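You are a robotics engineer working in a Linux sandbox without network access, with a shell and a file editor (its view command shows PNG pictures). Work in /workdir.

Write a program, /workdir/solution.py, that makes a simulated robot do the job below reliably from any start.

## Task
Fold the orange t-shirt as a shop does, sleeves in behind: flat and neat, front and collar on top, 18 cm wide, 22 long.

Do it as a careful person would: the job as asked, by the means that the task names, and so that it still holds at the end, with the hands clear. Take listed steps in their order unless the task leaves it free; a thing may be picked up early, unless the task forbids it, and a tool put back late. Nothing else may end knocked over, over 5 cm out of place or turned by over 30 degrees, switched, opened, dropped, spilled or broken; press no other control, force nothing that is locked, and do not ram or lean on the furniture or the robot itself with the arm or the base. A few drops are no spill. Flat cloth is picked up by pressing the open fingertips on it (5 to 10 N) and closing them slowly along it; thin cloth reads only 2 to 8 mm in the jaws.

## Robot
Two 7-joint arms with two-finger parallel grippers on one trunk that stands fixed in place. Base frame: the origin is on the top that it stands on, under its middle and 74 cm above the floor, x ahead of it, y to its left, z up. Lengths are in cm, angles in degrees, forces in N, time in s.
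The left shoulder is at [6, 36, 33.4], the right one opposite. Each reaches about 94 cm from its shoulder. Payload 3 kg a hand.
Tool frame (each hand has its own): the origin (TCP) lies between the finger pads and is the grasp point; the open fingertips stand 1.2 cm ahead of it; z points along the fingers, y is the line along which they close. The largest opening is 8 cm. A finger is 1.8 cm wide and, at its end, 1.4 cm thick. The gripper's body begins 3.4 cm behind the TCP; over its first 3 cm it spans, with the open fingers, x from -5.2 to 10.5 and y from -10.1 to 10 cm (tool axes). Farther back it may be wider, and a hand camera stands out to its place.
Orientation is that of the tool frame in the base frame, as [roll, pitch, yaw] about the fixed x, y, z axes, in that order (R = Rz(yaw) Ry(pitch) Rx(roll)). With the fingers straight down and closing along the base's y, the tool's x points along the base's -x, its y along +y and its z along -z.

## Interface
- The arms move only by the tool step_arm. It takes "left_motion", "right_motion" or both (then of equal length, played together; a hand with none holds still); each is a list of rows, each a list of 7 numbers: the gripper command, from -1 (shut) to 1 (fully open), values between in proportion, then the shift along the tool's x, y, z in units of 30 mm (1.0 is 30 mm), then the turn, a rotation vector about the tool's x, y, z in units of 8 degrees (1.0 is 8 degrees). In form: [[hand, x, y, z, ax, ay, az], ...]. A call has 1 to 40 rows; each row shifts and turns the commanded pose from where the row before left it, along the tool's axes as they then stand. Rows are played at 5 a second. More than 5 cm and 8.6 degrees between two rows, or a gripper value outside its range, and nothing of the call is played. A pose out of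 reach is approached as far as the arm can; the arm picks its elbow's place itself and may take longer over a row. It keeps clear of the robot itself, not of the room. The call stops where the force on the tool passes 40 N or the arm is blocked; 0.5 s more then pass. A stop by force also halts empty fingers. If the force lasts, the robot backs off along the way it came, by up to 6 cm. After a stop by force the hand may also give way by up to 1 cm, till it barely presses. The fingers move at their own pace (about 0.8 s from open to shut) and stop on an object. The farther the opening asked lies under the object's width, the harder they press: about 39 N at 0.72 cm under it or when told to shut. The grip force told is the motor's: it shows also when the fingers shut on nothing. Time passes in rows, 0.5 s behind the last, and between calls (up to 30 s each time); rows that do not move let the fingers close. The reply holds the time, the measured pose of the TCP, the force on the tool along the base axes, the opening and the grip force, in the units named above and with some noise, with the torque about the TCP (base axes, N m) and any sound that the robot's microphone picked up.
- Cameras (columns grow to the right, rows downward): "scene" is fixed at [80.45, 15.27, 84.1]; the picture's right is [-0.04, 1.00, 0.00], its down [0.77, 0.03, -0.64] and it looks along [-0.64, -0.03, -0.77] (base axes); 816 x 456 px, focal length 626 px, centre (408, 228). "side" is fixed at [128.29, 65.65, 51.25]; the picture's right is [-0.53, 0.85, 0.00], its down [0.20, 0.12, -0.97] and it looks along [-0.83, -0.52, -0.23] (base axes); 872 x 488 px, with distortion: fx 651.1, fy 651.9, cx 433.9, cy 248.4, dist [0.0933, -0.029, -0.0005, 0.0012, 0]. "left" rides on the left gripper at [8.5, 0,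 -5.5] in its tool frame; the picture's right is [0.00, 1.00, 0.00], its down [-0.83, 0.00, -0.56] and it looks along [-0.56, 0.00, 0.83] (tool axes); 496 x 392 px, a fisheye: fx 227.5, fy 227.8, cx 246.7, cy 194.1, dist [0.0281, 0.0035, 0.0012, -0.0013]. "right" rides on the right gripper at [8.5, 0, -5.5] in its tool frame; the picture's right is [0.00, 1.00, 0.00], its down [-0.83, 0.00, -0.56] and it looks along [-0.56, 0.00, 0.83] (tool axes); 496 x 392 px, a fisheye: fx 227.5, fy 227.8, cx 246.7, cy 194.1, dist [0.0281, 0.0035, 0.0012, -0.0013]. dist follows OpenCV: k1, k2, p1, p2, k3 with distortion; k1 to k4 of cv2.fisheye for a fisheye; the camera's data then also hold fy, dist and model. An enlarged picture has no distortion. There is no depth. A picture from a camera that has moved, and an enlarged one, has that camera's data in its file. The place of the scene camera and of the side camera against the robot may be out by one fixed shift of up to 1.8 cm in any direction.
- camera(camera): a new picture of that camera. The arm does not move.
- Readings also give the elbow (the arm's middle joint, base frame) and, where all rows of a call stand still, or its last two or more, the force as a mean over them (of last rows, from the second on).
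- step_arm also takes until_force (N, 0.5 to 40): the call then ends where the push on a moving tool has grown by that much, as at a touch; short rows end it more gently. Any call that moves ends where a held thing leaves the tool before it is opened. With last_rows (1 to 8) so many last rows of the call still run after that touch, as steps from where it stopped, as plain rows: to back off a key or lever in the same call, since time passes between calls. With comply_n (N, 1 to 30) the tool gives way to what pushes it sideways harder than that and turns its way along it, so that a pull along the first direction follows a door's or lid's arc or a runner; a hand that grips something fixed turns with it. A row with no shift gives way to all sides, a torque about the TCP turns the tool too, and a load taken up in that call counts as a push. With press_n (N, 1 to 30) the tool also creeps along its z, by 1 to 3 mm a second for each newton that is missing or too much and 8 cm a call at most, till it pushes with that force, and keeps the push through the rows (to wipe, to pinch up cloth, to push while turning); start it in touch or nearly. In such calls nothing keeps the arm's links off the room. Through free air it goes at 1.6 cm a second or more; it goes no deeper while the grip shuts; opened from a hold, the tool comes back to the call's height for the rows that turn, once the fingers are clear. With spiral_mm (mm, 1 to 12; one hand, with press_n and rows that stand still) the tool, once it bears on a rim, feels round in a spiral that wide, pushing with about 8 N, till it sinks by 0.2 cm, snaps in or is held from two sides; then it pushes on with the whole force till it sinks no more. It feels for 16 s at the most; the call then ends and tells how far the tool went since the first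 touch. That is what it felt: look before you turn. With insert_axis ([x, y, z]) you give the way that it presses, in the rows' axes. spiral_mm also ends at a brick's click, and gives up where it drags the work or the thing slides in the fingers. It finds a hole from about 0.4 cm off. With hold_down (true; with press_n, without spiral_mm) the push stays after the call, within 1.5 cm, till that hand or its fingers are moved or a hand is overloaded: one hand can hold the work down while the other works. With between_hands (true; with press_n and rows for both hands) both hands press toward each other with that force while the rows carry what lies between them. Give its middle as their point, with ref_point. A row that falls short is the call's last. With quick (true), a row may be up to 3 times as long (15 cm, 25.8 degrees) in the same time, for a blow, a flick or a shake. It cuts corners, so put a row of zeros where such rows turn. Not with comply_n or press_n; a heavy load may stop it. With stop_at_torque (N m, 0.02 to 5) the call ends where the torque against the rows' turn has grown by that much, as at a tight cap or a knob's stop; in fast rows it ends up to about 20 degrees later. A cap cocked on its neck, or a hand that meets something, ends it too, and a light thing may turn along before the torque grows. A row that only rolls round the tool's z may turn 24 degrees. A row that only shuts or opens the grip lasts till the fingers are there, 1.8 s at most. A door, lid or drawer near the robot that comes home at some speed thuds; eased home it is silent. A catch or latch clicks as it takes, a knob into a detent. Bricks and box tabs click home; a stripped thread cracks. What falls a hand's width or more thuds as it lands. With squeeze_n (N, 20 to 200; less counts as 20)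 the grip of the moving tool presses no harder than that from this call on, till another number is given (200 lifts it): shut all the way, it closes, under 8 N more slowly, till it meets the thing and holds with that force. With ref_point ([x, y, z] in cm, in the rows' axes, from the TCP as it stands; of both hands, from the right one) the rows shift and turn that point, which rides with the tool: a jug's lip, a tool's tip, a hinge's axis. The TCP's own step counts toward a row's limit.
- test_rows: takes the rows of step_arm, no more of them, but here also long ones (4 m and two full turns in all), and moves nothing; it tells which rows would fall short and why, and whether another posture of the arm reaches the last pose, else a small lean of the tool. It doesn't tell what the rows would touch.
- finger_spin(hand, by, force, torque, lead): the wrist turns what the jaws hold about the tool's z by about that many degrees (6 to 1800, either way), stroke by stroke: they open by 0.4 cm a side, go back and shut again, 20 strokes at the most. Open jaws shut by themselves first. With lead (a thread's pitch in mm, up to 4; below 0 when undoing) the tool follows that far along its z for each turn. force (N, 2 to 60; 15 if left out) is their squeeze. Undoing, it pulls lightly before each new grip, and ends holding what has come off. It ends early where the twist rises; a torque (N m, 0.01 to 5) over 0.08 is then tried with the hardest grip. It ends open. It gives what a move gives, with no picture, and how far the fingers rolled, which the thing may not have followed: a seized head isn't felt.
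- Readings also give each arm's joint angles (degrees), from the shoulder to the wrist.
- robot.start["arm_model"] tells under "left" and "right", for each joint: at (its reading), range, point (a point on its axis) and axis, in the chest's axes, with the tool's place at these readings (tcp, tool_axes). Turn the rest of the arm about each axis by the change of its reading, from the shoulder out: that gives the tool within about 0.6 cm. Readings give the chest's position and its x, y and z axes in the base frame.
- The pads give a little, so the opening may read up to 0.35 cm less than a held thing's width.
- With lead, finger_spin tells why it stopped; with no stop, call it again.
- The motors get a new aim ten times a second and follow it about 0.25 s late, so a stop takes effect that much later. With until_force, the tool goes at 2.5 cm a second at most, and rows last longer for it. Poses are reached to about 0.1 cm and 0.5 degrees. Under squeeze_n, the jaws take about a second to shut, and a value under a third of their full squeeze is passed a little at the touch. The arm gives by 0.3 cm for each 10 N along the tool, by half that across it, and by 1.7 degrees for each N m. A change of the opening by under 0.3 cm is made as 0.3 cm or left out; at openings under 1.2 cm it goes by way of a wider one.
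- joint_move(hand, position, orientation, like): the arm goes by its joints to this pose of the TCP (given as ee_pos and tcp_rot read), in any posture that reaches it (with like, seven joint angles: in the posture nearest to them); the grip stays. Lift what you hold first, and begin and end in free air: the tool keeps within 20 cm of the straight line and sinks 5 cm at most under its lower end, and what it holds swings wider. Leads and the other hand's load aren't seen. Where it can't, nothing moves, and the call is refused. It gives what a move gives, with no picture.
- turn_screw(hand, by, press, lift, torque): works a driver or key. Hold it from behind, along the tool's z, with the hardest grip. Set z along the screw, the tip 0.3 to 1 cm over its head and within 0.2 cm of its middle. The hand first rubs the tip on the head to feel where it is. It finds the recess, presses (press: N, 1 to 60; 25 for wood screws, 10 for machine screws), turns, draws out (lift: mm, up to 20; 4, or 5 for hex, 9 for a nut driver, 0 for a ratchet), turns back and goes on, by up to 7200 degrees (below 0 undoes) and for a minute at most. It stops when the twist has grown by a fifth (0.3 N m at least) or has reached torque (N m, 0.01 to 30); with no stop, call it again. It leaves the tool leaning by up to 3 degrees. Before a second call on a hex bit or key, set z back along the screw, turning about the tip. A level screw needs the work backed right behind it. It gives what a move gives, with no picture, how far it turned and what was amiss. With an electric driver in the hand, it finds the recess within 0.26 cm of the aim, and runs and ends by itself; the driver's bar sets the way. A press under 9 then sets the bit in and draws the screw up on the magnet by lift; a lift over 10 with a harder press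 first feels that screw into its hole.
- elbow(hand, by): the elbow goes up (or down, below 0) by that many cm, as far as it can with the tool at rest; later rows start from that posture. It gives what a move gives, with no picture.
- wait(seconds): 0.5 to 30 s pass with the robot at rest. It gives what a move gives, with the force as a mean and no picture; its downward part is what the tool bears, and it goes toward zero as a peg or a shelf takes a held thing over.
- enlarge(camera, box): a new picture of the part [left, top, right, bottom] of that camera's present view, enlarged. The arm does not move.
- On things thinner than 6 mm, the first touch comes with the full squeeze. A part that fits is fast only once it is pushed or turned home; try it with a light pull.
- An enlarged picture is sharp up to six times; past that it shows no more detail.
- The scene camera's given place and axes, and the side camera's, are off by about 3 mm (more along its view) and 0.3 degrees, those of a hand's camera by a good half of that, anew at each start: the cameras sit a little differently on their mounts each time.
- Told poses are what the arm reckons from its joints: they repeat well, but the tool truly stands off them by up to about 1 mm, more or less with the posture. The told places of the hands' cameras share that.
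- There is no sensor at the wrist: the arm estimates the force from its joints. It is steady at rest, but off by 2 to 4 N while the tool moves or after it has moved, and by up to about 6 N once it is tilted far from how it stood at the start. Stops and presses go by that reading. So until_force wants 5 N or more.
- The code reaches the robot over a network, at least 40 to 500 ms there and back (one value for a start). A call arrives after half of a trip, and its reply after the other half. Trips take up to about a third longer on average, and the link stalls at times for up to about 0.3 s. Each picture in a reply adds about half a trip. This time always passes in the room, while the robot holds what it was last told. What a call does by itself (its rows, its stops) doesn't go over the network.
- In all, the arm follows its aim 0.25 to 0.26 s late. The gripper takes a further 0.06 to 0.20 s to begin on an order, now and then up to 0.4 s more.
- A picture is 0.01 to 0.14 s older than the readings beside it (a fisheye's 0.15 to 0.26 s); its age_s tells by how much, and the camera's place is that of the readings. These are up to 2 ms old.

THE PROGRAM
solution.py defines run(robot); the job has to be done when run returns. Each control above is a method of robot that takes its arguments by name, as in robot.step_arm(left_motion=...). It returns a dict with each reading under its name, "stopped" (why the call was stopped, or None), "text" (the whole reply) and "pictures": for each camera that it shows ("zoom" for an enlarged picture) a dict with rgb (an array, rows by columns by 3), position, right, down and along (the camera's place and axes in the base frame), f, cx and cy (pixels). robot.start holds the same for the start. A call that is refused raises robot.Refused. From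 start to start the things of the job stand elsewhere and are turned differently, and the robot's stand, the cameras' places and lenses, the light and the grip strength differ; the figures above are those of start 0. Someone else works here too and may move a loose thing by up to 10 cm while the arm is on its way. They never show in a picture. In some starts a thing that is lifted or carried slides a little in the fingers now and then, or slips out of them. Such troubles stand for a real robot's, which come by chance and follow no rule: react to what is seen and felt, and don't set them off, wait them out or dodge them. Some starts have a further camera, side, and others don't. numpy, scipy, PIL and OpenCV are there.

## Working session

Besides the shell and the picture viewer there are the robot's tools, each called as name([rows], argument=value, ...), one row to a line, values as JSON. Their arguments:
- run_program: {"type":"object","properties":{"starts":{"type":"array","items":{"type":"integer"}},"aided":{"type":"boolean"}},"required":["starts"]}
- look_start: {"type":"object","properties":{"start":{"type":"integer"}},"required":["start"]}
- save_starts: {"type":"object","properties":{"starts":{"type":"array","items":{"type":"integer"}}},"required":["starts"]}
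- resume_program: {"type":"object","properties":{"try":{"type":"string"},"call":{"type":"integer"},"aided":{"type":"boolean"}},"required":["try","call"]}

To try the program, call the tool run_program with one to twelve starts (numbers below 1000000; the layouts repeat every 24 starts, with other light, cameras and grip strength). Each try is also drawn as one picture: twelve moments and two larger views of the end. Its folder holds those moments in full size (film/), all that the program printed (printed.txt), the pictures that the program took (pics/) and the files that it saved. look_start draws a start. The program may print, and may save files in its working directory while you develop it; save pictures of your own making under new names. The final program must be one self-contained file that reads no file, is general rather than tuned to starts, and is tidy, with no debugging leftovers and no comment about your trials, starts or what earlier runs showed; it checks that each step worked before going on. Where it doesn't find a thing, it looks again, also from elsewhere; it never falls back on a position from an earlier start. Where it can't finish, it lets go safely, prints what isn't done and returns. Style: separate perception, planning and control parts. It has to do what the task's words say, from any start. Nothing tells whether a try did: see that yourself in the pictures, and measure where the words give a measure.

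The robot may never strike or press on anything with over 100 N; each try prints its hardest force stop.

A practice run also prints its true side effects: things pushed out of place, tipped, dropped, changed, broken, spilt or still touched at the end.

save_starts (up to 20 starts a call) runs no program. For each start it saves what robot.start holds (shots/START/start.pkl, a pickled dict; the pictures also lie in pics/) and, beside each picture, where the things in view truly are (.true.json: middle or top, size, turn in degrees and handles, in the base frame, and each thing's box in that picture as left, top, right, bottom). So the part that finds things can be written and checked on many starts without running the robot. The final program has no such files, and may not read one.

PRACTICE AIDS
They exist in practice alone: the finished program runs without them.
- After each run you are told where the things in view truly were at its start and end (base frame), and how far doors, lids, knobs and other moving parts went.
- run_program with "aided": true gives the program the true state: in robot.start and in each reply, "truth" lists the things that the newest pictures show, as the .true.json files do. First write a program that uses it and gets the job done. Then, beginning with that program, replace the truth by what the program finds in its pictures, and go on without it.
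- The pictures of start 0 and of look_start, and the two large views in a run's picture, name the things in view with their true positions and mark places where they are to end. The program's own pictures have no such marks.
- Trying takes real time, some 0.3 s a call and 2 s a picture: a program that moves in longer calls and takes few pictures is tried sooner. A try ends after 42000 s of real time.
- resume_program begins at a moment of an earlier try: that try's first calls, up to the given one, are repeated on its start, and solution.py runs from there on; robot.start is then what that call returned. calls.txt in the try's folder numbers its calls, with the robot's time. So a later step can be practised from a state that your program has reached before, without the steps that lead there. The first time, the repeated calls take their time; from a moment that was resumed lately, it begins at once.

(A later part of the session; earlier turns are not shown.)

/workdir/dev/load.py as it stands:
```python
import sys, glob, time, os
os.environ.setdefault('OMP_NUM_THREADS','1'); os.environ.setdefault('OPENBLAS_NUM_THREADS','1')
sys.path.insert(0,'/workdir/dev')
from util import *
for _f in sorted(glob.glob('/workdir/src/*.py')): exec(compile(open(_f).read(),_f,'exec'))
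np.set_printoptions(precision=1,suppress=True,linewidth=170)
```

```bash
cd /workdir; cat src/a_base.py src/b_view.py src/c_scene.py
```

```text
"""Fold a crumpled t-shirt the way a shop does, with two arms."""
import contextlib
import itertools
from dataclasses import dataclass, field

import cv2
import numpy as np
from scipy import ndimage
from scipy.optimize import minimize
from scipy.spatial.transform import Rotation as Rot

SIDES = ("left", "right")
SIGN = {"left": 1.0, "right": -1.0}
OTHER = {"left": "right", "right": "left"}
UP = np.array([0.0, 0.0, 1.0])


class Trouble(Exception):
    """A step could not be planned, or did not go as planned."""


def norm(v):
    return np.linalg.norm(v, axis=-1)


def unit(v):
    v = np.asarray(v, float)
    return v / (norm(v)[..., None] + 1e-12)


def at(xy, z):
    return np.array([xy[0], xy[1], z], float)


def bearing(v):
    return float(np.degrees(np.arctan2(v[1], v[0])))


def toward(degrees):
    a = np.radians(degrees)
    return np.stack([np.cos(a), np.sin(a)], -1)


def left_of(v):
    v = np.asarray(v, float)
    return np.stack([-v[..., 1], v[..., 0]], -1)


def wrap(degrees, period=360.0):
    return (degrees + period / 2) % period - period / 2


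def turn(rotvec):
    v = np.asarray(rotvec, float)
    return Rot.from_rotvec(v.reshape(-1, 3)).as_matrix().reshape(*v.shape, 3)


def turn_between(start, end):
    """Rotation vectors, in base axes, that take the orientations `start` to `end`."""
    m = end @ np.swapaxes(start, -1, -2)
    return Rot.from_matrix(m.reshape(-1, 3, 3)).as_rotvec().reshape(m.shape[:-1])


class View:
    """A picture with its camera: maps between pixels and the base frame."""

    def __init__(self, pic):
        self.rgb = np.ascontiguousarray(pic["rgb"], dtype=np.uint8)
        self.pos = np.array(pic["position"], float)
        self.axes = np.array([pic["right"], pic["down"], pic["along"]], float)
        self.focal = np.array([pic["f"], pic.get("fy") or pic["f"]], float)
        self.centre = np.array([pic["cx"], pic["cy"]], float)
        self.model = pic.get("model")
        self.dist = np.array(pic["dist"], float) if self.model else None

    def project(self, pts):
        """Pixels of base-frame points, and which of them fall inside the picture."""
        c = (np.asarray(pts, float) - self.pos) @ self.axes.T
        if self.model == "fisheye":
            r = np.hypot(c[..., 0], c[..., 1]) + 1e-9
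            t = np.arctan2(r, c[..., 2])
            xy = c[..., :2] * (t * np.polyval([*self.dist[::-1], 1], t * t) / r)[..., None]
            ok = t < 1.12
        else:
            xy = c[..., :2] / np.maximum(c[..., 2:], 1e-3)
            r2 = (xy ** 2).sum(-1)
            ok = (c[..., 2] > 0) & (r2 < (1.0 if self.model else 25.0))
            if self.model:
                xy = xy * (1 + self.dist[0] * r2 + self.dist[1] * r2 * r2)[..., None]
        px = xy * self.focal + self.centre
        h, w = self.rgb.shape[:2]
        ok = ok & (px[..., 0] >= 0) & (px[..., 0] <= w - 1) & (px[..., 1] >= 0) & (px[..., 1] <= h - 1)
        return px, ok

    def behind_gripper(self, pts):
        """Which points the open fingers or the palm hide from their hand's camera."""
        x, y = np.moveaxis((self.project(pts)[0] - self.centre) / self.focal, -1, 0)
        return (y > 0.55) | ((y > 0.22) & (np.abs(x) > 0.3))

    def rays(self, px):
        """Unit directions, in the base frame, of the rays through these pixels."""
        xy = (np.asarray(px, float) - self.centre) / self.focal
        rd = np.hypot(xy[..., 0], xy[..., 1]) + 1e-9
        t = rd
        if self.model == "fisheye":
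            for _ in range(6):
                t = rd / np.polyval([*self.dist[::-1], 1], t * t)
        else:
            for _ in range(6 if self.model else 0):
                t = rd / (1 + self.dist[0] * t ** 2 + self.dist[1] * t ** 4)
            t = np.arctan(t)
        c = np.concatenate([xy * (np.sin(t) / rd)[..., None], np.cos(t)[..., None]], -1)
        return c @ self.axes

    def on_level(self, px, z=0.0):
        d = self.rays(px)
        return self.pos + d * ((z - self.pos[2]) / d[..., 2])[..., None]

    def sample(self, pts, image=None):
        px, ok = self.project(pts)
        px = np.clip(px, -9999, 9999).astype(np.float32)
        out = cv2.remap(self.rgb if image is None else image, px[..., 0], px[..., 1], cv2.INTER_LINEAR)
        return out, ok




CELL = 0.25
CORNER = np.array([-8.0, -48.0])
GRID = np.stack(np.meshgrid(np.arange(-8, 66, CELL), np.arange(-48, 48, CELL), indexing="ij"), -1)
CLOTH_LEVEL = 0.5


def lookup(image, xy):
    """Values of a table map at points of the table."""
    cells = (np.asarray(xy, float) - CORNER) / CELL
    values = ndimage.map_coordinates(image, cells.reshape(-1, 2).T, output=float, order=1, mode="nearest")
    return values.reshape(cells.shape[:-1])


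def disc(radius):
    return cv2.getStructuringElement(cv2.MORPH_ELLIPSE, (2 * round(radius / CELL) + 1,) * 2)


def opened(mask, radius):
    return cv2.morphologyEx(mask.astype(np.uint8), cv2.MORPH_OPEN, disc(radius)) > 0


def largest_blob(mask):
    labels, count = ndimage.label(mask)
    return labels == 1 + np.argmax(np.bincount(labels.ravel())[1:]) if count else mask


class Scene:
    """The cloth on the table, mapped from pictures taken from above."""

    def __init__(self, views):
        ground = np.dstack([GRID, np.full(GRID.shape[:2], CLOTH_LEVEL)])
        self.maps, votes, seen = [], [], []
        for view in views:
            rgb, inside = view.sample(ground, cv2.GaussianBlur(view.rgb.astype(np.float32), (0, 0), 0.6))
            inside &= ~view.behind_gripper(ground)
            warmth = np.log((rgb[..., 0] + 4) / (rgb[..., 2] + 4))
            table, cloth = self._levels(warmth[inside & (np.abs(GRID - [25, 0]) < [16, 28]).all(-1)])
            self.maps.append(rgb)
            seen.append(inside)
            votes.append((warmth - table) / max(cloth - table, 0.4))
        self.votes, self.seen = np.array(votes), np.array(seen)
        share = np.where(self.seen, self.votes, 9).min(0) * self.seen.any(0)
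        self.orange = largest_blob(opened(share > 0.5, 0.5))
        self.mask = ndimage.binary_fill_holes(self.orange)
        self.area = self.mask.sum() * CELL ** 2
        if self.area < 120:
            raise Trouble("the shirt is not in view")
        self.centre = GRID[self.mask].mean(0)
        self.depth = CELL * np.where(self.mask, ndimage.distance_transform_edt(self.mask) - 0.5,
                                     0.5 - ndimage.distance_transform_edt(~self.mask))
        contours, _ = cv2.findContours(self.mask.astype(np.uint8), cv2.RETR_EXTERNAL, cv2.CHAIN_APPROX_NONE)
        self.outline = contours[0][:, 0, ::-1] * CELL + CORNER

    @staticmethod
    def _levels(warmth):
        """Typical warmth of the table and of the cloth."""
        low, high = np.percentile(warmth, [25, 97])
        for _ in range(6):
            split = (low + high) / 2
            low, high = np.median(warmth[warmth <= split]), np.median(warmth[warmth >= split])
        return low, high

    def tips(self):
        """Points where the outline juts out, sharpest first, each with its outward direction."""
        ring = toward(np.arange(0, 360, 6))
        covered = np.clip(lookup(self.depth, self.outline[:, None] + 4.0 * ring) + 0.5, 0, 1)
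        bluntness = covered.mean(1)
        found = []
        for i in np.argsort(bluntness):
            if bluntness[i] < 0.43 and all(norm(self.outline[i] - p) > 5 for p, _ in found):
                found.append((self.outline[i], -unit(covered[i] @ ring)))
        return found
```

```bash
cd /workdir; cat src/e_arm.py src/f_motion.py
```

```text
class Arm:
    """Kinematics and bulk of one arm. All methods work on many postures at once."""

    HAND = np.array([[0, -7.5, -6, 2.8], [0, 7.5, -6, 2.8], [0, -7.5, -8.5, 2.8], [0, 7.5, -8.5, 2.8],
                     [0, -3.2, -7, 3.4], [0, 3.2, -7, 3.4], [-3.4, 0, -6.5, 2.0], [8.8, 0, -6, 2.0],
                     [5, 0, -8.5, 1.5], [-4.3, 4.3, -14, 2.7], [0, 0, -14, 4.6], [0, 0, -20, 4.8], [0, 0, -26, 5.0]])
    RADII = np.r_[HAND[:, 3], 6.0, 5.5, 5.5, 6.5, 6.5, 10.0, 8.0]

    def __init__(self, side, model, chest):
        self.sign = SIGN[side]
        self.start = np.radians(model["at"])
        self.points = np.array(model["point"]) + chest
        self.axes = unit(model["axis"])
        self.skew = [np.cross(np.eye(3), a) for a in self.axes]
        self.tcp = np.array(model["tcp"]) + chest
        self.tool = Rot.from_matrix(np.array(model["tool_axes"]).T).as_matrix()
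        self.base = self.points[0, :2]

    def forward(self, q):
        """TCP, tool orientation, and a point and the direction of each joint axis."""
        rot, shift, points, axes = np.tile(np.eye(3), (len(q), 1, 1)), 0.0, [], []
        for axis, skew, point, angle in zip(self.axes, self.skew, self.points, (q - self.start).T[..., None, None]):
            points.append(rot @ point + shift)
            axes.append(rot @ axis)
            rot = rot @ (np.eye(3) + np.sin(angle) * skew + (1 - np.cos(angle)) * (skew @ skew))
            shift = points[-1] - rot @ point
        return rot @ self.tcp + shift, rot @ self.tool, np.stack(points, 1), np.stack(axes, 1)

    def follow(self, q, pos, rot):
        """One step of least joint motion toward the poses, which is how the arm picks its posture."""
        tcp, tool, points, axes = self.forward(q)
        jac = np.concatenate([np.cross(axes, tcp[:, None] - points) / 100, axes], -1)
        twist = np.cross(tool, rot, axis=1).sum(-1) / 2
        error = np.concatenate([(pos - tcp) / 100, twist], -1)[..., None]
        step = (jac @ np.linalg.solve(np.swapaxes(jac, 1, 2) @ jac + 2e-5 * np.eye(6), error))[..., 0]
        return q + step

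    def spheres(self, q):
        """TCP and the centres of the spheres that cover hand, forearm and upper arm."""
        tcp, tool, points, axes = self.forward(q)
        hand = tcp[:, None] + (self.HAND[:, :3] * [1, self.sign, 1]) @ np.swapaxes(tool, 1, 2)
        shoulder, elbow, wrist, aside = points[:, 1], points[:, 3], points[:, 5], -self.sign * axes[:, 5]
        back = axes[:, 4] * np.sign(((elbow - wrist) * axes[:, 4]).sum(-1, keepdims=True))
        links = [wrist, wrist + 7.5 * aside, wrist + 7 * aside + 10 * back, wrist + 3 * aside + 19 * back,
                 wrist + 29 * back, elbow, (shoulder + points[:, 2]) / 2]
        return tcp, np.concatenate([hand, np.stack(links, 1)], 1)




TIP_AHEAD = 1.2
FINGERS_DOWN = np.diag([-1.0, 1.0, -1.0])


@dataclass
class Key:
    """A place that the fingertips pass, with the wished heading and lean of the hand there.

    `lean` points from the tips to the wrist, in degrees. `slack` tells how far place, heading and lean
    may cheaply differ from the wish. A `level` key keeps both fingertips at one height, a `tied` key
    keeps the orientation of the key before it, and `back` draws the hand back along its fingers.
    """
    tip: np.ndarray
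    heading: float = 0.0
    lean: tuple = (0.0, 0.0)
    slack: tuple = (0.0, 25.0, 20.0)
    level: bool = False
    tied: bool = False
    back: float = 0.0


def orientation(angles):
    """Tool orientations for rows of heading and lean, in degrees."""
    heading, x, y = np.moveaxis(np.radians(angles), -1, 0)
    return turn(np.stack([-y, x, 0 * x], -1)) @ turn(heading[..., None] * UP) @ FINGERS_DOWN


def angles_of(rot, near):
    """Heading and lean of a tool orientation, with the heading taken next to `near`."""
    wrist = -rot[:, 2]
    lean = unit(wrist[:2]) * np.arccos(np.clip(wrist[2], -1, 1))
    upright = turn([lean[1], -lean[0], 0]) @ rot
    return np.r_[near + wrap(bearing(-upright[:, 0]) - near), np.degrees(lean)]


def tool_pose(state):
    """TCP and orientation for states made of the fingertips' place, heading and lean."""
    rot = orientation(state[..., 3:])
    return state[..., :3] - TIP_AHEAD * rot[..., 2], rot


@dataclass
class Motion:
    """The states of both hands at the keys, with the plan's cost and its worst breach of a margin."""
    states: dict
    cost: float
    breach: float

    @property
    def safe(self):
        return self.breach < 1.0


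class MotionPlanner:
    """Bends the hands' orientations along given keys till both arms keep clear of everything."""

    FIXED = np.array([[0, 0, 3, 5.4], [5, 0, 11, 3.8], [-1, 0, 11, 4.0]]
                     + [[2.5 - 0.3 * z, 0, z, 3.0] for z in range(18, 75, 7)]
                     + [[6, 36 * s, z, r] for s in (1, -1) for z, r in ((3, 9.0), (12, 8.0), (21, 8.0), (32, 12.0))])
    WALLS = (-25.0, 63.5)
    MARGIN = 2.0
    JOINT_MARGIN = np.radians(8.0)
    EASY = np.radians([[-150, 150], [-66, 95], [-150, 150], [20, 173], [-140, 140], [7, 172], [-204, 114]])

    def __init__(self, arms):
        self.arms = arms

    def plan(self, joints, states, keys, rounds=12):
        """Gauss-Newton descent on the deviations from the wishes, from the given joints and hand states."""
        wish = np.array([[np.r_[k.tip, k.heading, k.lean] for k in keys[s]] for s in SIDES])
        slack = np.array([[np.repeat(k.slack, (3, 1, 2)) * (not k.tied) for k in keys[s]] for s in SIDES])
        free = np.flatnonzero(slack)
        start = np.array([states[s] for s in SIDES])
        spans = np.abs(np.diff(self._states(wish[None], start, keys)[0], axis=1))
        steps = np.ceil((spans / [7, 7, 7, 30, 15, 15]).max((0, 2)) + 1e-6).astype(int)
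        x, best = self._first_guess(wish).ravel()[free] / slack.ravel()[free], None
        for stride in np.linspace(1.0, 0.4, rounds):
            off = np.zeros((len(free) + 1, slack.size))
            off[:, free] = x + np.vstack([np.zeros(len(free)), 0.01 * np.eye(len(free))])
            deviation = off.reshape(-1, *slack.shape) * slack
            path = self._states(wish + deviation, start, keys)
            breach = self._breaches(joints, path, steps)
            swing = np.diff(path[..., 3:], axis=2) - np.diff(self._states(wish[None], start, keys)[..., 3:], axis=2)
            terms = np.hstack([off[:, free], swing.reshape(len(off), -1) / 25, 3 * breach])
            cost = (terms[0] ** 2).sum()
            if best and cost > best.cost:
                x = best_x + 0.35 * (x - best_x)
                continue
            best, best_x = Motion(dict(zip(SIDES, path[0, :, 1:])), cost, breach[0].max()), x
            jac = (terms[1:] - terms[0]) / 0.01
            step = -np.linalg.solve(jac @ jac.T + 0.5 * np.eye(len(x)), jac @ terms[0])
            if np.abs(step).max() < 0.05:
                break
            x = x + step * min(1.0, stride / np.abs(step).max())
        return best

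    def _first_guess(self, wish):
        """Near its own base a hand has to lean away from it."""
        away = wish[..., :2] - np.array([self.arms[s].base for s in SIDES])[:, None]
        lacking = 2.0 * (36 - norm(away)) - (wish[..., 4:] * unit(away)).sum(-1)
        guess = np.zeros_like(wish)
        guess[..., 4:] = unit(away) * (np.clip(lacking, 0, 50) * np.clip(1.4 - wish[..., 2] / 55, 0, 1))[..., None]
        return guess

    @staticmethod
    def _states(values, start, keys):
        path = np.concatenate([np.broadcast_to(start[:, None], (len(values), 2, 1, 6)), values], 2)
        for hand, side in zip(np.moveaxis(path, 0, 2), SIDES):
            for before, state, key in zip(hand, hand[1:], keys[side]):
                if key.tied:
                    state[:, 3:] = before[:, 3:]
                if key.level:
                    along = toward(state[:, 3])
                    state[:, 4:] = along * (along * state[:, 4:]).sum(-1, keepdims=True)
                if key.back:
                    state[:, :3] -= key.back * orientation(state[:, 3:])[..., 2]
        return path

    def _breaches(self, joints, path, steps):
        """How much of each margin the arms use up on their way: 0 is none, 1 is all."""
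        dense = np.concatenate([np.linspace(path[:, :, i], path[:, :, i + 1], n + 1)[1:] for i, n in enumerate(steps)])
        found, balls = [], []
        for hand, side in zip(np.moveaxis(dense, 2, 0), SIDES):
            arm, q, postures = self.arms[side], np.tile(joints[side], (len(path), 1)), []
            places, rots = tool_pose(hand)
            for pos, rot in zip(places, rots):
                q = arm.follow(arm.follow(q, pos, rot), pos, rot)
                postures.append(q)
            q = np.concatenate(postures)
            tcp, centres = arm.spheres(q)
            outer, radii = centres[:, :-2], Arm.RADII
            gaps = [self._gaps(outer, self.FIXED[None, :, :3], self.FIXED[:, 3]) - radii[:-2],
                    np.minimum(centres[..., 0] - self.WALLS[0], self.WALLS[1] - centres[..., 0]) - radii,
                    outer[..., 2] - radii[:-2] + 0.5]
            found += [1 - np.hstack(gaps) / self.MARGIN, norm(tcp - places.reshape(-1, 3))[:, None] - 0.3,
                      (np.abs(np.sin(q[:, 1:2]) * np.sin(q[:, 2:3])) - 0.3) / 0.4,
                      1 - np.minimum(q - self.EASY[:, 0], self.EASY[:, 1] - q) / self.JOINT_MARGIN]
            balls.append(centres)
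        found.append(1 - (self._gaps(*balls, Arm.RADII) - Arm.RADII) / self.MARGIN)
        found = np.maximum(np.hstack(found), 0).reshape(len(dense), len(path), -1)
        return np.moveaxis(found, 0, 1)[:, found.any(1) | (np.arange(found.shape[2]) == 0)]

    @staticmethod
    def _gaps(points, centres, radii):
        """Distance from each point to the nearest of the spheres."""
        square = ((points ** 2).sum(-1)[..., None] + (centres ** 2).sum(-1)[:, None]
                  - 2 * points @ np.swapaxes(centres, 1, 2))
        return (np.sqrt(np.abs(square)) - radii).min(-1)
```

```bash
cd /workdir; cat src/g_strokes.py src/h_control.py
```

```text
HOLD = np.array([33.0, 0.0, 44.0])


@dataclass
class Pinch:
    """Where to pinch up the cloth, along which line the fingers close, and from what opening."""
    point: np.ndarray
    closing: np.ndarray
    opening: float = 4.5
    slack: float = 15.0


@dataclass
class Via:
    """Where the pinches are carried, one row each, with the twist since pinching and the hands' lean."""
    tips: np.ndarray
    twist: float = 0.0
    lean: tuple = (0.0, 0.0)


def pair(middle, twist, width):
    """Left and right hand's tips for a pair that is turned by `twist` from lying along y."""
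    half = at(toward(90 + twist), 0) * width / 2
    return np.array([middle + half, middle - half])


def trail(pinch, centre, way, x=32.0, length=50.0):
    """Hang the cloth from one pinch and draw it out on the table along y."""
    places = [at((pinch.point + centre) / 2, 16), [x, -25 * way, length + 3], [x, 21 * way, 2.5]]
    return [Via(np.array([p], float)) for p in places]


def hoist(pinches, centre, width):
    """Lift the cloth by the left and the right pinch till it hangs freely."""
    left, right = (p.point for p in pinches)
    twist, apart = wrap(bearing(left - right) - 90), norm(left - right)
    over = ((left + right) / 2 + centre + HOLD[:2]) / 3
    return [Via(np.array([at(left, 6), at(right, 6)])),
            Via(pair(at(over, 26), 0.7 * twist, apart), -0.3 * twist),
            Via(pair(HOLD, 0, max(apart, width)), -twist)]


def lay(end, way, twist, width, hang, travel):
    """Lower the hanging cloth while drawing it along `way`, so that it comes to lie behind the hands."""
    def via(behind, z, lean):
        return Via(pair(at(end - behind * way, z), twist, width), twist, lean * way)
    return [via(travel, hang + 3, 5), via(0.45 * travel, 0.4 * hang, 20), via(5, 3.5, 25), via(0, 2.0, 20)]


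def arc(starts, ends, heights, leans=(0, 25), end_z=1.5):
    """Carry points over a crease, each on half an ellipse."""
    way, vias = unit((ends - starts).mean(0)), []
    for angle in np.radians([35, 70, 105, 140, 165, 180]):
        part = (1 - np.cos(angle)) / 2
        z = end_z * part + 0.5 * (1 - part) + np.asarray(heights) * np.sin(angle)
        vias.append(Via(np.column_stack([starts + part * (ends - starts), z]), 0, np.interp(part, (0, 1), leans) * way))
    return vias


LOOK = {s: np.array([33.0, 15 * SIGN[s], 35.0, -90 * SIGN[s], 0.0, 0.0]) for s in SIDES}
WIDE_OPEN = 8.0
SHUT = 0.0


@dataclass
class Reach:
    """Which hands take which pinches, and how they get there."""
    sides: tuple
    pinches: list
    vias: list
    motion: Motion


class Hands:
    """Moves both hands and checks from the readings that they did as told."""

    def __init__(self, robot):
        self.robot = robot
        chest = np.array(robot.start["chest position"])
        self.arms = {s: Arm(s, robot.start["arm_model"][s], chest) for s in SIDES}
        self.planner = MotionPlanner(self.arms)
        self.opening = {s: WIDE_OPEN for s in SIDES}
        self.states = {s: LOOK[s] / 2 for s in SIDES}
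        self.holding = ()
        self._read(robot.start)

    def _read(self, reply):
        self.reply = reply
        self.joints = {s: np.radians(reply[s + "_joint angles"]) for s in SIDES}
        for s in SIDES:
            rot = Rot.from_euler("xyz", reply[s + "_tcp_rot"], degrees=True).as_matrix()
            self.states[s] = np.r_[reply[s + "_ee_pos"] + TIP_AHEAD * rot[:, 2], angles_of(rot, self.states[s][3])]

    def _step(self, paths, **options):
        """One call that takes the hands through the given states, a row for each."""
        motions = {}
        for s, path in paths.items():
            pos, rot = tool_pose(np.vstack([self.states[s], path]))
            moves = np.stack([np.diff(pos, axis=0) / 3, np.degrees(turn_between(rot[:-1], rot[1:])) / 8], 1)
            grip = np.full(len(path), self.opening[s] / 4 - 1)
            motions[s + "_motion"] = np.column_stack([grip, (moves @ rot[:-1]).reshape(-1, 6)]).tolist()
            self.states[s] = (self.states[s] + path[-1]) / 2
        try:
            self._read(self.robot.step_arm(**motions, **options))
        except self.robot.Refused as refusal:
            self._read(self.reply)
            raise Trouble(f"a move was refused: {refusal}") from refusal
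        return self.reply["stopped"]

    def _stay(self, sides, rows=1, **options):
        return self._step({s: np.tile(self.states[s], (rows, 1)) for s in sides}, **options)

    def _play(self, states, pace=4.5):
        """Pass through the states at `pace` cm a row."""
        corners = np.array([np.vstack([self.states[s], states[s]]) for s in states])
        pos, _ = tool_pose(corners)
        turns = norm(np.diff(corners[..., 3:], axis=1))
        spans = np.maximum(norm(np.diff(pos, axis=1)) / pace, turns / 7.2).max(0)
        rows = np.concatenate([np.linspace(corners[:, i], corners[:, i + 1], int(np.ceil(n + 1e-6)) + 1)[1:]
                               for i, n in enumerate(spans)])
        for part in np.array_split(rows, -(-len(rows) // 40)):
            stopped = self._step(dict(zip(states, np.swapaxes(part, 0, 1))))
            if stopped:
                raise Trouble(stopped)
            if any(norm(self.states[s][:3] - goal[:3]) > 1.5 for s, goal in zip(states, part[-1])):
                raise Trouble("an arm fell short of its goal")

    def _plan(self, keys):
        """Plan for the hands that have keys; a hand without any gets out of the way."""
        count = len(next(iter(keys.values())))
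        aside = {s: [Key(np.array([40, 33 * SIGN[s], 40]), LOOK[s][3], slack=(10, 0, 0))] * count for s in SIDES}
        return self.planner.plan(self.joints, self.states, {**aside, **keys})

    def tips(self):
        return np.array([self.states[s][:3] for s in self.holding])

    def look(self):
        """Take the empty hands above the table and return what their cameras see."""
        if any(norm(self.states[s] - LOOK[s]) > 2 for s in SIDES):
            self.opening = {s: WIDE_OPEN for s in SIDES}
            halfway = {s: (self.states[s] + LOOK[s]) / 2 for s in SIDES}
            motion = self._plan({s: [Key(h[:3] + [3, 0, 3], h[3], h[4:], (8, 40, 25)),
                                     Key(LOOK[s][:3], LOOK[s][3], slack=(0, 0, 0))] for s, h in halfway.items()})
            if motion.breach < 1.5:
                self._play(motion.states)
            else:
                self._play({s: [np.r_[at(state, max(state[2], 18)), state[3:]]] for s, state in self.states.items()})
            self._settle_postures()
        return [View(self.robot.camera(camera=s)["pictures"][s]) for s in SIDES]

    def _settle_postures(self):
        """Take an arm to its looking pose by its joints, if it is not there with its elbow on top."""
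        for s in SIDES + SIDES[:1]:
            if abs(self.joints[s][2]) > np.radians(10) or norm(self.states[s][:3] - LOOK[s][:3]) > 2:
                pos, rot = tool_pose(LOOK[s])
                q = np.radians([[40, -25, 0, 135, 0, 65, -50]])
                for _ in range(30):
                    q = self.arms[s].follow(q * (np.arange(7) != 2), pos[None], rot[None])
                euler = Rot.from_matrix(rot).as_euler("xyz", degrees=True)
                with contextlib.suppress(self.robot.Refused):
                    self._read(self.robot.joint_move(hand=s, position=pos.tolist(), orientation=euler.tolist(),
                                                     like=np.degrees(q[0]).tolist()))
                    self.states[s][3] = LOOK[s][3] + wrap(self.states[s][3] - LOOK[s][3])

    @staticmethod
    def _carry_keys(headings, vias):
        slack = (0, 25 if len(headings) == 2 else 60, 20)
        return {s: [Key(v.tips[i], headings[s] + v.twist, v.lean, slack) for v in vias] for i, s in enumerate(headings)}

    def reach(self, pinches, carry):
        """The best safe choice of hands and headings for these pinches, or None.

        `carry` gives the vias that are to follow, for the pinches in the order left hand, right hand.
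        """
        if len(pinches) == 1:
            shares = [((s,), pinches) for s in SIDES]
        else:
            shares = [(SIDES, ps) for ps in (pinches, pinches[::-1]) if unit(ps[0].point - ps[1].point)[1] > -0.6]
        choices = []
        for sides, ordered in shares:
            for flips in itertools.product((0, 180), repeat=len(sides)):
                keys = {}
                for s, p, flip in zip(sides, ordered, flips):
                    middle = bearing(p.point - self.arms[s].base) - 45 * SIGN[s]
                    heading = middle + wrap(bearing(p.closing) + 90 + flip - middle)
                    tip = at(p.point, CLOTH_LEVEL)
                    keys[s] = [Key((tip + self.states[s][:3]) / 2 + 4 * UP, (heading + self.states[s][3]) / 2, slack=(8, 60, 30)),
                               Key(tip, heading, slack=(0, p.slack, 20), level=True, back=8),
                               Key(tip, tied=True, back=1.3)]
                motion = self._plan(keys)
                if motion.safe:
                    choices.append((motion.cost, sides, ordered, keys))
        best = None
        for _, sides, ordered, keys in sorted(choices, key=lambda c: c[0])[:4]:
            vias = carry(ordered)
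            if vias is None:
                continue
            onward = self._carry_keys({s: keys[s][1].heading for s in sides}, vias)
            motion = self._plan({s: keys[s] + onward[s] for s in sides})
            if motion.safe and (best is None or motion.cost < best.motion.cost):
                best = Reach(sides, ordered, vias, motion)
        return best

    def pinch(self, reach, press=7.0):
        """Set the fingertips on the cloth and close them along it."""
        self.opening.update({s: p.opening for s, p in zip(reach.sides, reach.pinches)})
        self._play({s: reach.motion.states[s][:2] for s in SIDES})
        self.holding = reach.sides
        self._play({s: reach.motion.states[s][2:3] for s in SIDES}, pace=1.8)
        self._stay(self.holding, 5, press_n=press)
        self.opening.update({s: SHUT for s in self.holding})
        self._stay(self.holding, press_n=press)
        self._check_hold()

    def _check_hold(self):
        if any(self.reply[s + "_grip_width"] < 0.1 for s in self.holding):
            raise Trouble("there is no cloth between the fingers")

    def way(self, vias):
        """A motion that takes what the hands hold through the vias."""
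        return self._plan(self._carry_keys({s: self.states[s][3] for s in self.holding}, vias))

    def carry(self, motion, part=slice(None), pace=4.5):
        self._play({s: states[part] for s, states in motion.states.items()}, pace)
        self._check_hold()

    def raise_elbows(self):
        for s in SIDES:
            if abs(np.sin(self.joints[s][1]) * np.sin(self.joints[s][2])) > 0.2:
                with contextlib.suppress(self.robot.Refused):
                    self._read(self.robot.elbow(hand=s, by=10))

    def stretch(self, limit):
        """Draw the hands apart till the cloth between them is taut, and return their distance."""
        left, right = self.tips()
        steps = np.arange(0.5, max(1.0, (limit - norm(left - right)) / 2), 0.5)[:40, None]
        self._step({s: self.states[s] + SIGN[s] * steps * np.r_[unit(left - right), 0, 0, 0] for s in SIDES}, until_force=6)
        self._check_hold()
        return float(norm(np.subtract(*self.tips())))

    def release(self, opening=3.0, away=(0.0, 0.0)):
        """Let go and draw the fingers out of the cloth."""
        sides, self.holding = self.holding, ()
        self.opening.update({s: opening for s in sides})
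        self._stay(sides)
        self._play({s: [self.states[s] + np.r_[at(away, 2) - 5 * tool_pose(self.states[s])[1][:, 2], 0, 0, 0]] for s in sides}, pace=3.0)
```

```bash
cd /workdir; cat dev/logged.py dev/x1.py dev/mock.py
```

```text
import time, json, traceback
T0 = time.time()
np.set_printoptions(precision=1, suppress=True, linewidth=200)
def log(*a):
    with open('log.txt', 'a') as f: print(*a, file=f)
class Guard(BaseException): pass
class Logged:
    def __init__(self, robot, limit):
        self.r, self.start, self.Refused, self.limit, self.n = robot, robot.start, robot.Refused, limit, 0
        self.truth = None
    def __getattr__(self, name):
        def call(**kw):
            t = time.time()
            if t - T0 > self.limit: raise Guard()
            out = getattr(self.r, name)(**kw); self.n += 1
            self.truth = ([x for x in out.get('truth', []) if 'shirt' in x['name']] + [self.truth])[0]
            opts = {k: (len(v) if k.endswith('motion') else v) for k, v in kw.items() if k not in ('like', 'position', 'orientation')}
            log(f"  #{self.n} {name} {opts} t={out.get('clock')} real={time.time()-t:.0f} T={time.time()-T0:.0f} stop={out.get('stopped')}")
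            for s in ('left', 'right'):
                if s + '_motion' in kw or kw.get('hand') == s:
                    log(f"      {s[0]} p={out[s+'_ee_pos']} F={out[s+'_wrist_force']} w={out[s+'_grip_width']} q={np.round(out[s+'_joint angles']).astype(int).tolist()}")
            if 'press_n' in kw and self.n < 25: log('      text', out['text'][:400].replace('\n', ' | '))
            if name == 'camera' and kw['camera'] == 'right': log('TRUTH', self.n, json.dumps(self.truth))
            return out
        return call
LAYOUT_X = [52.58,52.87,54.61,50.75,49.51,59.2,53.34,55.14,50.96,55.7,58.53,43.11,53.6,56.77,48.34,46.42,47.0,54.75,47.51,53.88,47.93,51.52,36.03,48.7]
LAYOUT_R = [53.56,43.28,49.44,68.23,66.09,68.26,48.2,44.55,55.2,56.25,48.04,48.31,52.6,55.38,59.44,54.04,51.48,58.08,61.04,56.4,57.45,64.87,48.0,50.73]
def layout(robot):
    return int(np.argmin(np.abs(np.array(LAYOUT_X) - robot.start['left_ee_pos'][0]) + np.abs(np.array(LAYOUT_R) - robot.start['right_ee_pos'][0])))

# tip, lay closing, station, side two-hand, hem closing, shift, cross hands
VAR = {0: ('neck', 'v', 'in', 2, 'u', 'press', 2), 3: ('sleeve', 'v', 'out', 2, 'v', 'pinch', 1), 4: ('neck', 'u', 'out', 1, 'u', 'press', 2),
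       5: ('sleeve', 'u', 'in', 2, 'v', 'pinch', 2), 6: ('neck', 'd', 'in', 1, 'v', 'pinch', 1), 10: ('sleeve', 'd', 'out', 2, 'u', 'press', 2),
       12: ('sleeve', 'v', 'in', 1, 'u', 'press', 1), 13: ('neck', 'v', 'out', 2, 'd', 'pinch', 2),
       1: ('sleeve', 'v', 'in', 2, 'u', 'none', 2), 2: ('neck', 'u', 'in', 2, 'v', 'none', 1), 11: ('sleeve', 'd', 'in', 1, 'd', 'none', 2), 17: ('neck', 'v', 'in', 2, 'd', 'none', 1)}
def march(sc, p, d, edge=99):
    pts = p + np.arange(0, 30, 0.25)[:, None] * d
    out = (lookup(sc.depth, pts) < 0) | (pts[:, 0] > edge)
    return pts[np.argmax(out)]
class X:
    def __init__(self, robot, limit):
        self.R = Logged(robot, limit); self.h = Hands(self.R); self.lay = layout(robot)
        self.v = dict(zip('tip close station side hem shift cross'.split(), VAR.get(self.lay, VAR[0])))
        self.edge = 62 if self.lay in (1, 2, 7, 9, 11, 15, 17, 22) else 42.5
        log('VARIANT', self.lay, self.v)
    def look(self, zoom=True):
        views = self.h.look()
        if zoom:
            self.R.enlarge(camera='left', box=[106, 0, 386, 280])
        self.sc = Scene(views); t = self.R.truth
        self.h1, self.h2, self.A, self.B = np.array(t['own_corners'])[:, :2]; self.N = np.array(t['neck'][:2])
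        log('LOOK area', self.sc.area)
        return self.sc
    def reach(self, pinches, carry):
        t = time.time(); r = self.h.reach(pinches, carry)
        log('reach', [p.point for p in pinches], r and (r.sides, round(r.motion.cost), round(r.motion.breach, 2), [r.motion.states[s][1, 3:] for s in r.sides]), round(time.time() - t, 1))
        return r
    def trail(self):
        sc = self.sc; tips = sc.tips()
        if self.v['tip'] == 'sleeve': tips.sort(key=lambda t: min(norm(t[0] - self.B), norm(t[0] - self.A) + 3))
        for p, o in tips:
            pin = Pinch(p - 2.3 * o, left_of(o), 5.0, 30)
            if pin.point[0] > self.edge - 2: continue
            rs = [r for w in (1, -1) for r in [self.reach([pin], lambda ps: trail(pin, sc.centre, w))] if r]
            if rs: break
        r = min(rs, key=lambda r: r.motion.cost); log('STEP trail')
        self.h.pinch(r); self.h.carry(r.motion, slice(3, None)); self.h.release(5)
    def hang(self, pins, width, lays, want=None):
        def carry(ps):
            if want and not want(ps): return None
            up = hoist(ps, self.sc.centre, width - 3)
            return up + [Via(v.tips, v.twist + up[-1].twist, v.lean) for v in lays(ps, max(width, norm(ps[0].point - ps[1].point)))[0]]
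        r = self.reach(pins, carry) or self.reach(pins, lambda ps: carry(ps) and carry(ps)[:3])
        if not r: return False
        self.h.pinch(r); self.h.carry(r.motion, slice(3, 6)); w = self.h.stretch(width + 6 if width else 54) - 0.6
        log('WIDTH', w); self.h.raise_elbows()
        for c in ('left', 'right', 'scene'): self.R.camera(camera=c)
        for vias in lays(r.pinches, w):
            m = self.h.way(vias)
            log('lay option', round(m.cost), round(m.breach, 2), vias[-1].tips.ravel(), [m.states[s][-1, 3:] for s in SIDES])
            if m.safe: break
        if m.breach > 1.5: raise Trouble('no lay')
        self.h.carry(m, slice(1)); self.h.carry(m, slice(1, None), 3.2)
        self.h.release(3.0, 3 * unit((vias[-1].tips - vias[-2].tips)[0, :2]))
        return True
    def spread(self, pts=None):
        tips = self.sc.tips()
        if pts is None: pairs = sorted(itertools.combinations(tips, 2), key=lambda ab: -norm(ab[0][0] - ab[1][0]))[:4]
        else: pairs = [[min(tips, key=lambda t: norm(t[0] - p)) for p in pts]]
        def lays(ps, w):
            if w < 35: return [lay(np.array([27., 22 * s]), toward(90 * s), -90 * s, w, 38, 45) for s in (1, -1)]
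            return [lay(np.array([44., 0]), np.array([1., 0]), 0, w, 31 if w > 42 else 35, t) for t in (30, 27, 24)]
        log('STEP spread')
        return any(self.hang([Pinch(p - 2.2 * o, left_of(o), 5.0, 30) for p, o in ab], 0, lays) for ab in pairs if max(ab[0][0][0], ab[1][0][0]) < self.edge + 0.5)
    def corner_pinches(self, pts, out):
        mid = np.mean(pts, 0); pins = []
        for p in pts:
            side = unit(p - mid)
            pins.append(Pinch(p, {'v': out, 'u': side, 'd': unit(out + side)}[self.v['close']], 4.0))
        return pins
    def frame(self):
        across = unit(self.A - self.B); up = -left_of(across); mid = (self.A + self.B) / 2
        down = (self.N - mid) @ up > 0
        up = up if down else -up
        o = (self.h1 + self.h2) / 2
        if norm(self.h1 - self.h2) > 23 and norm(self.N - o) > 29:
            up = unit(self.N - o)
            return o, up, (self.h2 - self.h1) @ left_of(up) > 0, 'all'
        top = norm(self.A - self.B) > 42 and (self.N - mid) @ up > 4 and lookup(self.sc.depth, self.N) < 2.0
        return self.N - 35 * up, up, down, 'top' if top else None
    def by_shoulders(self):
        o, up, down, _ = self.frame(); ac = left_of(up)
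        pts = [march(self.sc, o + 24 * up + u * ac, up) - 2.0 * up for u in (12, -12)]
        # the underside faces the robot when the left hand has the shoulder that lies to the right of `up`
        easy = lambda ps: ((ps[0].point - ps[1].point) @ ac < 0) == down
        s = 1 if self.edge < 50 else -1
        def lays(ps, w):
            if self.v['station'] == 'out' and easy(ps):
                return [lay(np.array([x, 22. * s]), toward(s * 97), -83 * s, w, 35, 43) for x in (23.5, 24.5, 26)]
            return [lay(np.array([34., y * s]), toward(s * 90), (-90 if easy(ps) else 90) * s, w, 35, 42) for y in ((22, 18) if easy(ps) else (15, 12, 9))]
        log('STEP shoulders', o, up, down)
        pins = self.corner_pinches(pts, up)
        return max(p[0] for p in pts) < self.edge and (self.hang(pins, 24, lays, easy) or self.hang(pins, 24, lays))
    def by_hem(self):
        tips = self.sc.tips(); pts = []
        for h in (self.h1, self.h2):
            p, o = min(tips, key=lambda t: norm(t[0] - h))
            if norm(p - h) > 3.5: return False
            pts.append(h - 2.8 * o)
        out = left_of(unit(pts[0] - pts[1]))
        out = out * np.sign(out @ (pts[0] - self.sc.centre))
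        log('STEP hem')
        for s in (1, -1):
            if self.hang(self.corner_pinches(pts, out), 25, lambda ps, w: [lay(np.array([28., y * s]), toward(s * 90), -90 * s, w, 37, 45) for y in (27, 24, 21)]): return True
    def stroke(self, pins, vias_of, pace=2.6, away=2.0):
        r = self.reach(pins, lambda ps: [Via(v.tips[[[id(q) for q in pins].index(id(p)) for p in ps]], v.twist, v.lean) for v in vias_of])
        if not r: return False
        self.h.pinch(r); self.h.carry(r.motion, slice(3, None), pace)
        self.h.release(2.5, away * unit((r.vias[-1].tips - r.vias[-2].tips).mean(0)[:2]))
        return True
    def side(self, o, up, out, pull):
        P = lambda u, v: o + u * out + v * up
        ax = unit(0.78 * out - 0.63 * up)
        cuff = march(self.sc, P(13, 29), ax, self.edge + 1.0) - 2.5 * ax
        hem = max((self.h1, self.h2), key=lambda h: h @ out) + 2.0 * up - 1.3 * out
        pins = [Pinch(cuff, ax if cuff[0] < self.edge - 2.5 else up, 4.0, 25), Pinch(hem, {'u': out, 'v': up, 'd': unit(out + up)}[self.v['hem']], 3.0)]
        log('STEP side', o, up, out, pull)
        def vias(pts, pull):
            pts = np.array(pts); rad = (pts - o) @ out - 8.5; st = pts + pull * out
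            return ([Via(np.column_stack([st, np.full(len(st), 1.2)]))] if pull > 0.5 else []) + arc(st, st - 2 * rad[:, None] * out, 0.8 * rad)
        if (self.v['side'] == 2 or pull > 3) and self.stroke(pins, vias([cuff, hem], pull)): return pull
        for p in pins:
            if p is pins[1]:
                self.look(); p.point = min((self.h1, self.h2), key=lambda h: norm(h - hem)) + 2.0 * up - 1.3 * out
                if (p.point - o) @ out < 8: break
            self.stroke([p], vias([p.point], 1.0))
        return 0
    def fold(self):
        o, up, _, _ = self.frame(); out = left_of(up) * np.sign(left_of(up)[0]); n0 = self.N - o
        def relook():
            self.look(); return self.N - n0
        P = lambda u, v: o + u * out + v * up
        if P(0, 20)[0] < 28:
            self.side(o, up, out, 33 - P(0, 20)[0]); o = relook()
            self.side(o, up, -out, 1.0); o = relook()
        else:
            self.side(o, up, -out, 1.0); o = relook()
            d = P(0, 20)[0] - 23.5
            if self.v['shift'] == 'pinch':
                log('STEP shift pinch'); pts = np.array([P(-6.5, 9), P(-6.5, 25)])
                self.stroke([Pinch(p, up, 3.5, 45) for p in pts], [Via(np.column_stack([pts - k * d * out, [1.3, 1.3]])) for k in (0.1, 1)], away=0) or \
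                    self.stroke([Pinch(P(-6.5, 19), out, 3.5, 45)], [Via(at(P(-6.5, 19) - k * d * out, 1.3)[None]) for k in (0.1, 1)], away=0)
                o = relook()
            if self.v['shift'] == 'press':
                log('STEP shift press'); pins = [Pinch(P(0, 7), up, 6, 45), Pinch(P(4, 32), up, 3, 45)]
                r = self.reach(pins, lambda ps: [Via(np.array([at(p.point - d * out - 3 * up, 0.5) for p in ps]))])
                if r:
                    h = self.h; h.opening.update({s: p.opening for s, p in zip(r.sides, r.pinches)})
                    h._play({s: r.motion.states[s][:2] for s in SIDES}); h._play({s: r.motion.states[s][2:3] for s in SIDES}, 1.8)
                    h._stay(SIDES, 5, press_n=6)
                    ends = {s: np.r_[r.motion.states[s][-1, :2], h.states[s][2], r.motion.states[s][-1, 3:]] for s in SIDES}
                    h._step({s: np.linspace(h.states[s], ends[s], 9)[1:] for s in SIDES}, press_n=6)
                    h._play({s: [h.states[s] + [0, 0, 7, 0, 0, 0]] for s in SIDES})
                o = relook()
            self.side(o, up, out, max(1.0, 33 - P(0, 20)[0])); o = relook()
        log('STEP cross')
        tops = np.array([march(self.sc, P(u, 24), up) for u in ((6, -6) if self.v['cross'] == 2 else (0,))]) - 2.4 * up
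        L = ((self.sc.outline - o) @ up).max(); crease = L - 22.7; log('L', L)
        rad = (tops - o) @ up - crease
        self.stroke([Pinch(p, up, 4.5) for p in tops], arc(tops, tops - 2 * rad[:, None] * up, 0.7 * rad, end_z=2.0))
        self.look(); self.R.enlarge(camera='right', box=[106, 0, 386, 280])
    def run(self):
        fails = 0
        for step in range(9):
            try:
                sc = self.look(step > 0); o, up, down, flat = self.frame(); log('FRAME', o, up, down, flat)
                span = np.ptp(sc.outline @ toward(np.arange(0, 180, 10)).T, axis=0).max()
                if flat == 'all' and down and sc.area > 850 and abs(up[1]) > 0.9 and (getattr(self, 'sh', 0) or norm(self.A - self.B) > 45): return self.fold()
                if span < 33: self.trail(); continue
                if flat and sc.area > 650 and self.by_shoulders(): self.sh = 1; continue
                if sc.area > 600 and norm(self.h1 - self.h2) > 14 and self.by_hem(): continue
                if sc.area > 600 and norm(self.A - self.B) > 14 and lookup(sc.depth, [self.A, self.B]).max() < 2 and self.spread([self.A, self.B]): continue
                self.spread() or self.trail()
            except Trouble as e:
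                log('TROUBLE', e); fails += 1
                if fails > 2: return
                h = self.h
                if h.holding and h.tips()[:, 2].max() > 12:
                    try: h.carry(h.way([Via(h.tips() * [0, 0.5, 0] + [32, 0, 7])] if len(h.holding) == 1 else [Via(pair(np.array([33, 0, 7.]), 0, 24))]))
                    except Trouble as e: log('TROUBLE2', e)
                if h.holding: h.release(5)
def run(robot):
    try: X(robot, 3000).run()
    except Guard: log('GUARD')
    except Exception: log(traceback.format_exc())
exec(open('/workdir/dev/load.py').read())
HALF=[(14.5,0),(14.5,22),(18,19),(24.5,27),(14,35.5),(5,38),(3,36.5)]
TPL=np.array(HALF+[(-u,v) for u,v in HALF[::-1]],float)
def flat(o,ang,down=True):
    up=toward(ang); ac=left_of(up)*(1 if down else -1); P=lambda p:np.array(o)+np.array(p)[...,:1]*ac+np.array(p)[...,1:]*up
    return P(TPL),P([(-14.5,0),(14.5,0),(24.5,27),(-24.5,27),(0,36.)])
def heap(c):
    a=np.arange(0,360,30); return c+toward(a)*np.array([9,12,8,9,9,8,11,8,9,13,8,9])[:,None], c+np.array([[2,6],[-7,3],[-9,0],[9,5],[-2,-10.]])
def strip():
    return np.array([[31,-23],[38,-12],[36,10],[31,25],[27,10],[22,-12.]]),np.array([[33,0],[31,-22],[28,-18],[31,24],[30,3.]])
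class Mock:
    class Refused(Exception): pass
    def __init__(s,i,script):
        s.start=start(i); s.script=script; s.k=0; s.t=0
        s.arms={k:Arm(k,s.start['arm_model'][k],np.array(s.start['chest position'])) for k in SIDES}
        s.q={k:np.radians([s.start[k+'_joint angles']]) for k in SIDES}; s.w={k:8 for k in SIDES}; s.held=0
    def pose(s,k):
        p,R,_,_=s.arms[k].forward(s.q[k]); return p[0],R[0]
    def reply(s):
        o={'clock':round(s.t,1),'stopped':None,'text':f'held {s.held:.0f}'}
        for k in SIDES:
            p,R=s.pose(k); o[k+'_ee_pos']=p.round(2).tolist(); o[k+'_tcp_rot']=Rot.from_matrix(R).as_euler('xyz',degrees=True).tolist()
            o[k+'_joint angles']=np.degrees(s.q[k][0]).tolist(); o[k+'_grip_width']=max(s.w[k],0.35); o[k+'_wrist_force']=[0,0,7]
        t=np.c_[s.script[min(s.k,len(s.script)-1)][1],np.zeros(5)].tolist()
        o['truth']=[{'name':'shirt','own_corners':t[:4],'neck':t[4]}]
        return o
    def step_arm(s,until_force=None,press_n=None,**m):
        rel=False
        for k in SIDES:
            rows=m.get(k+'_motion')
            if not rows: continue
            assert len(rows)<=40
            if until_force: rows=rows[:3]
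            p,R=s.pose(k)
            for r in np.array(rows):
                if norm(r[1:4])*3>5 or norm(r[4:])*8>8.6: raise s.Refused(f'long row {r}')
                p=p+R@r[1:4]*3; R=R@turn(np.radians(r[4:]*8))
                if press_n: p=p+R[:,2]*(p[2]-1.5)
                for _ in range(3): s.q[k]=s.arms[k].follow(s.q[k],p[None],R[None])
                w=(r[0]+1)*4; rel|=s.w[k]==0 and w>0; s.w[k]=w
            n=len(rows)
        s.t+=n*.2+.7; s.k+=rel; s.held+=(n*.2+.7)*(min(s.w.values())==0)
        return s.reply()
    def joint_move(s,hand,position,orientation,like):
        s.q[hand]=np.radians([like]); return s.reply()
    def camera(s,camera):
        if camera not in SIDES: return {}
        p,R=s.pose(camera); d=dict(s.start['pictures'][camera])
        d.update(position=p+R@[8.5,0,-5.5],right=R@[0,1,0],down=R@unit([-.83,0,-.56]),along=R@unit([-.56,0,.83]))
        v=View(d); g=np.stack(np.meshgrid(np.arange(496),np.arange(392)),-1); xy=np.clip(v.on_level(g,0.5)[...,:2],-500,500)
        m=np.zeros(GRID.shape[:2],np.uint8); cv2.fillPoly(m,[((s.script[min(s.k,len(s.script)-1)][0]-CORNER)/CELL)[:,::-1].astype(np.int32)],1)
        d['rgb']=np.where(lookup(m,xy)[...,None]>.5,[190,110,45],[150,125,85]).astype(np.uint8)
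        return {'pictures':{camera:d},'truth':s.reply()['truth']}
    def elbow(s,hand,by):
        p,R=s.pose(hand)
        for i in range(40): s.q[hand]=s.arms[hand].follow(s.q[hand]*np.where(np.arange(7)==2,.8 if i<35 else 1,1),p[None],R[None])
        return s.reply()
    def enlarge(s,**k): return {}
```

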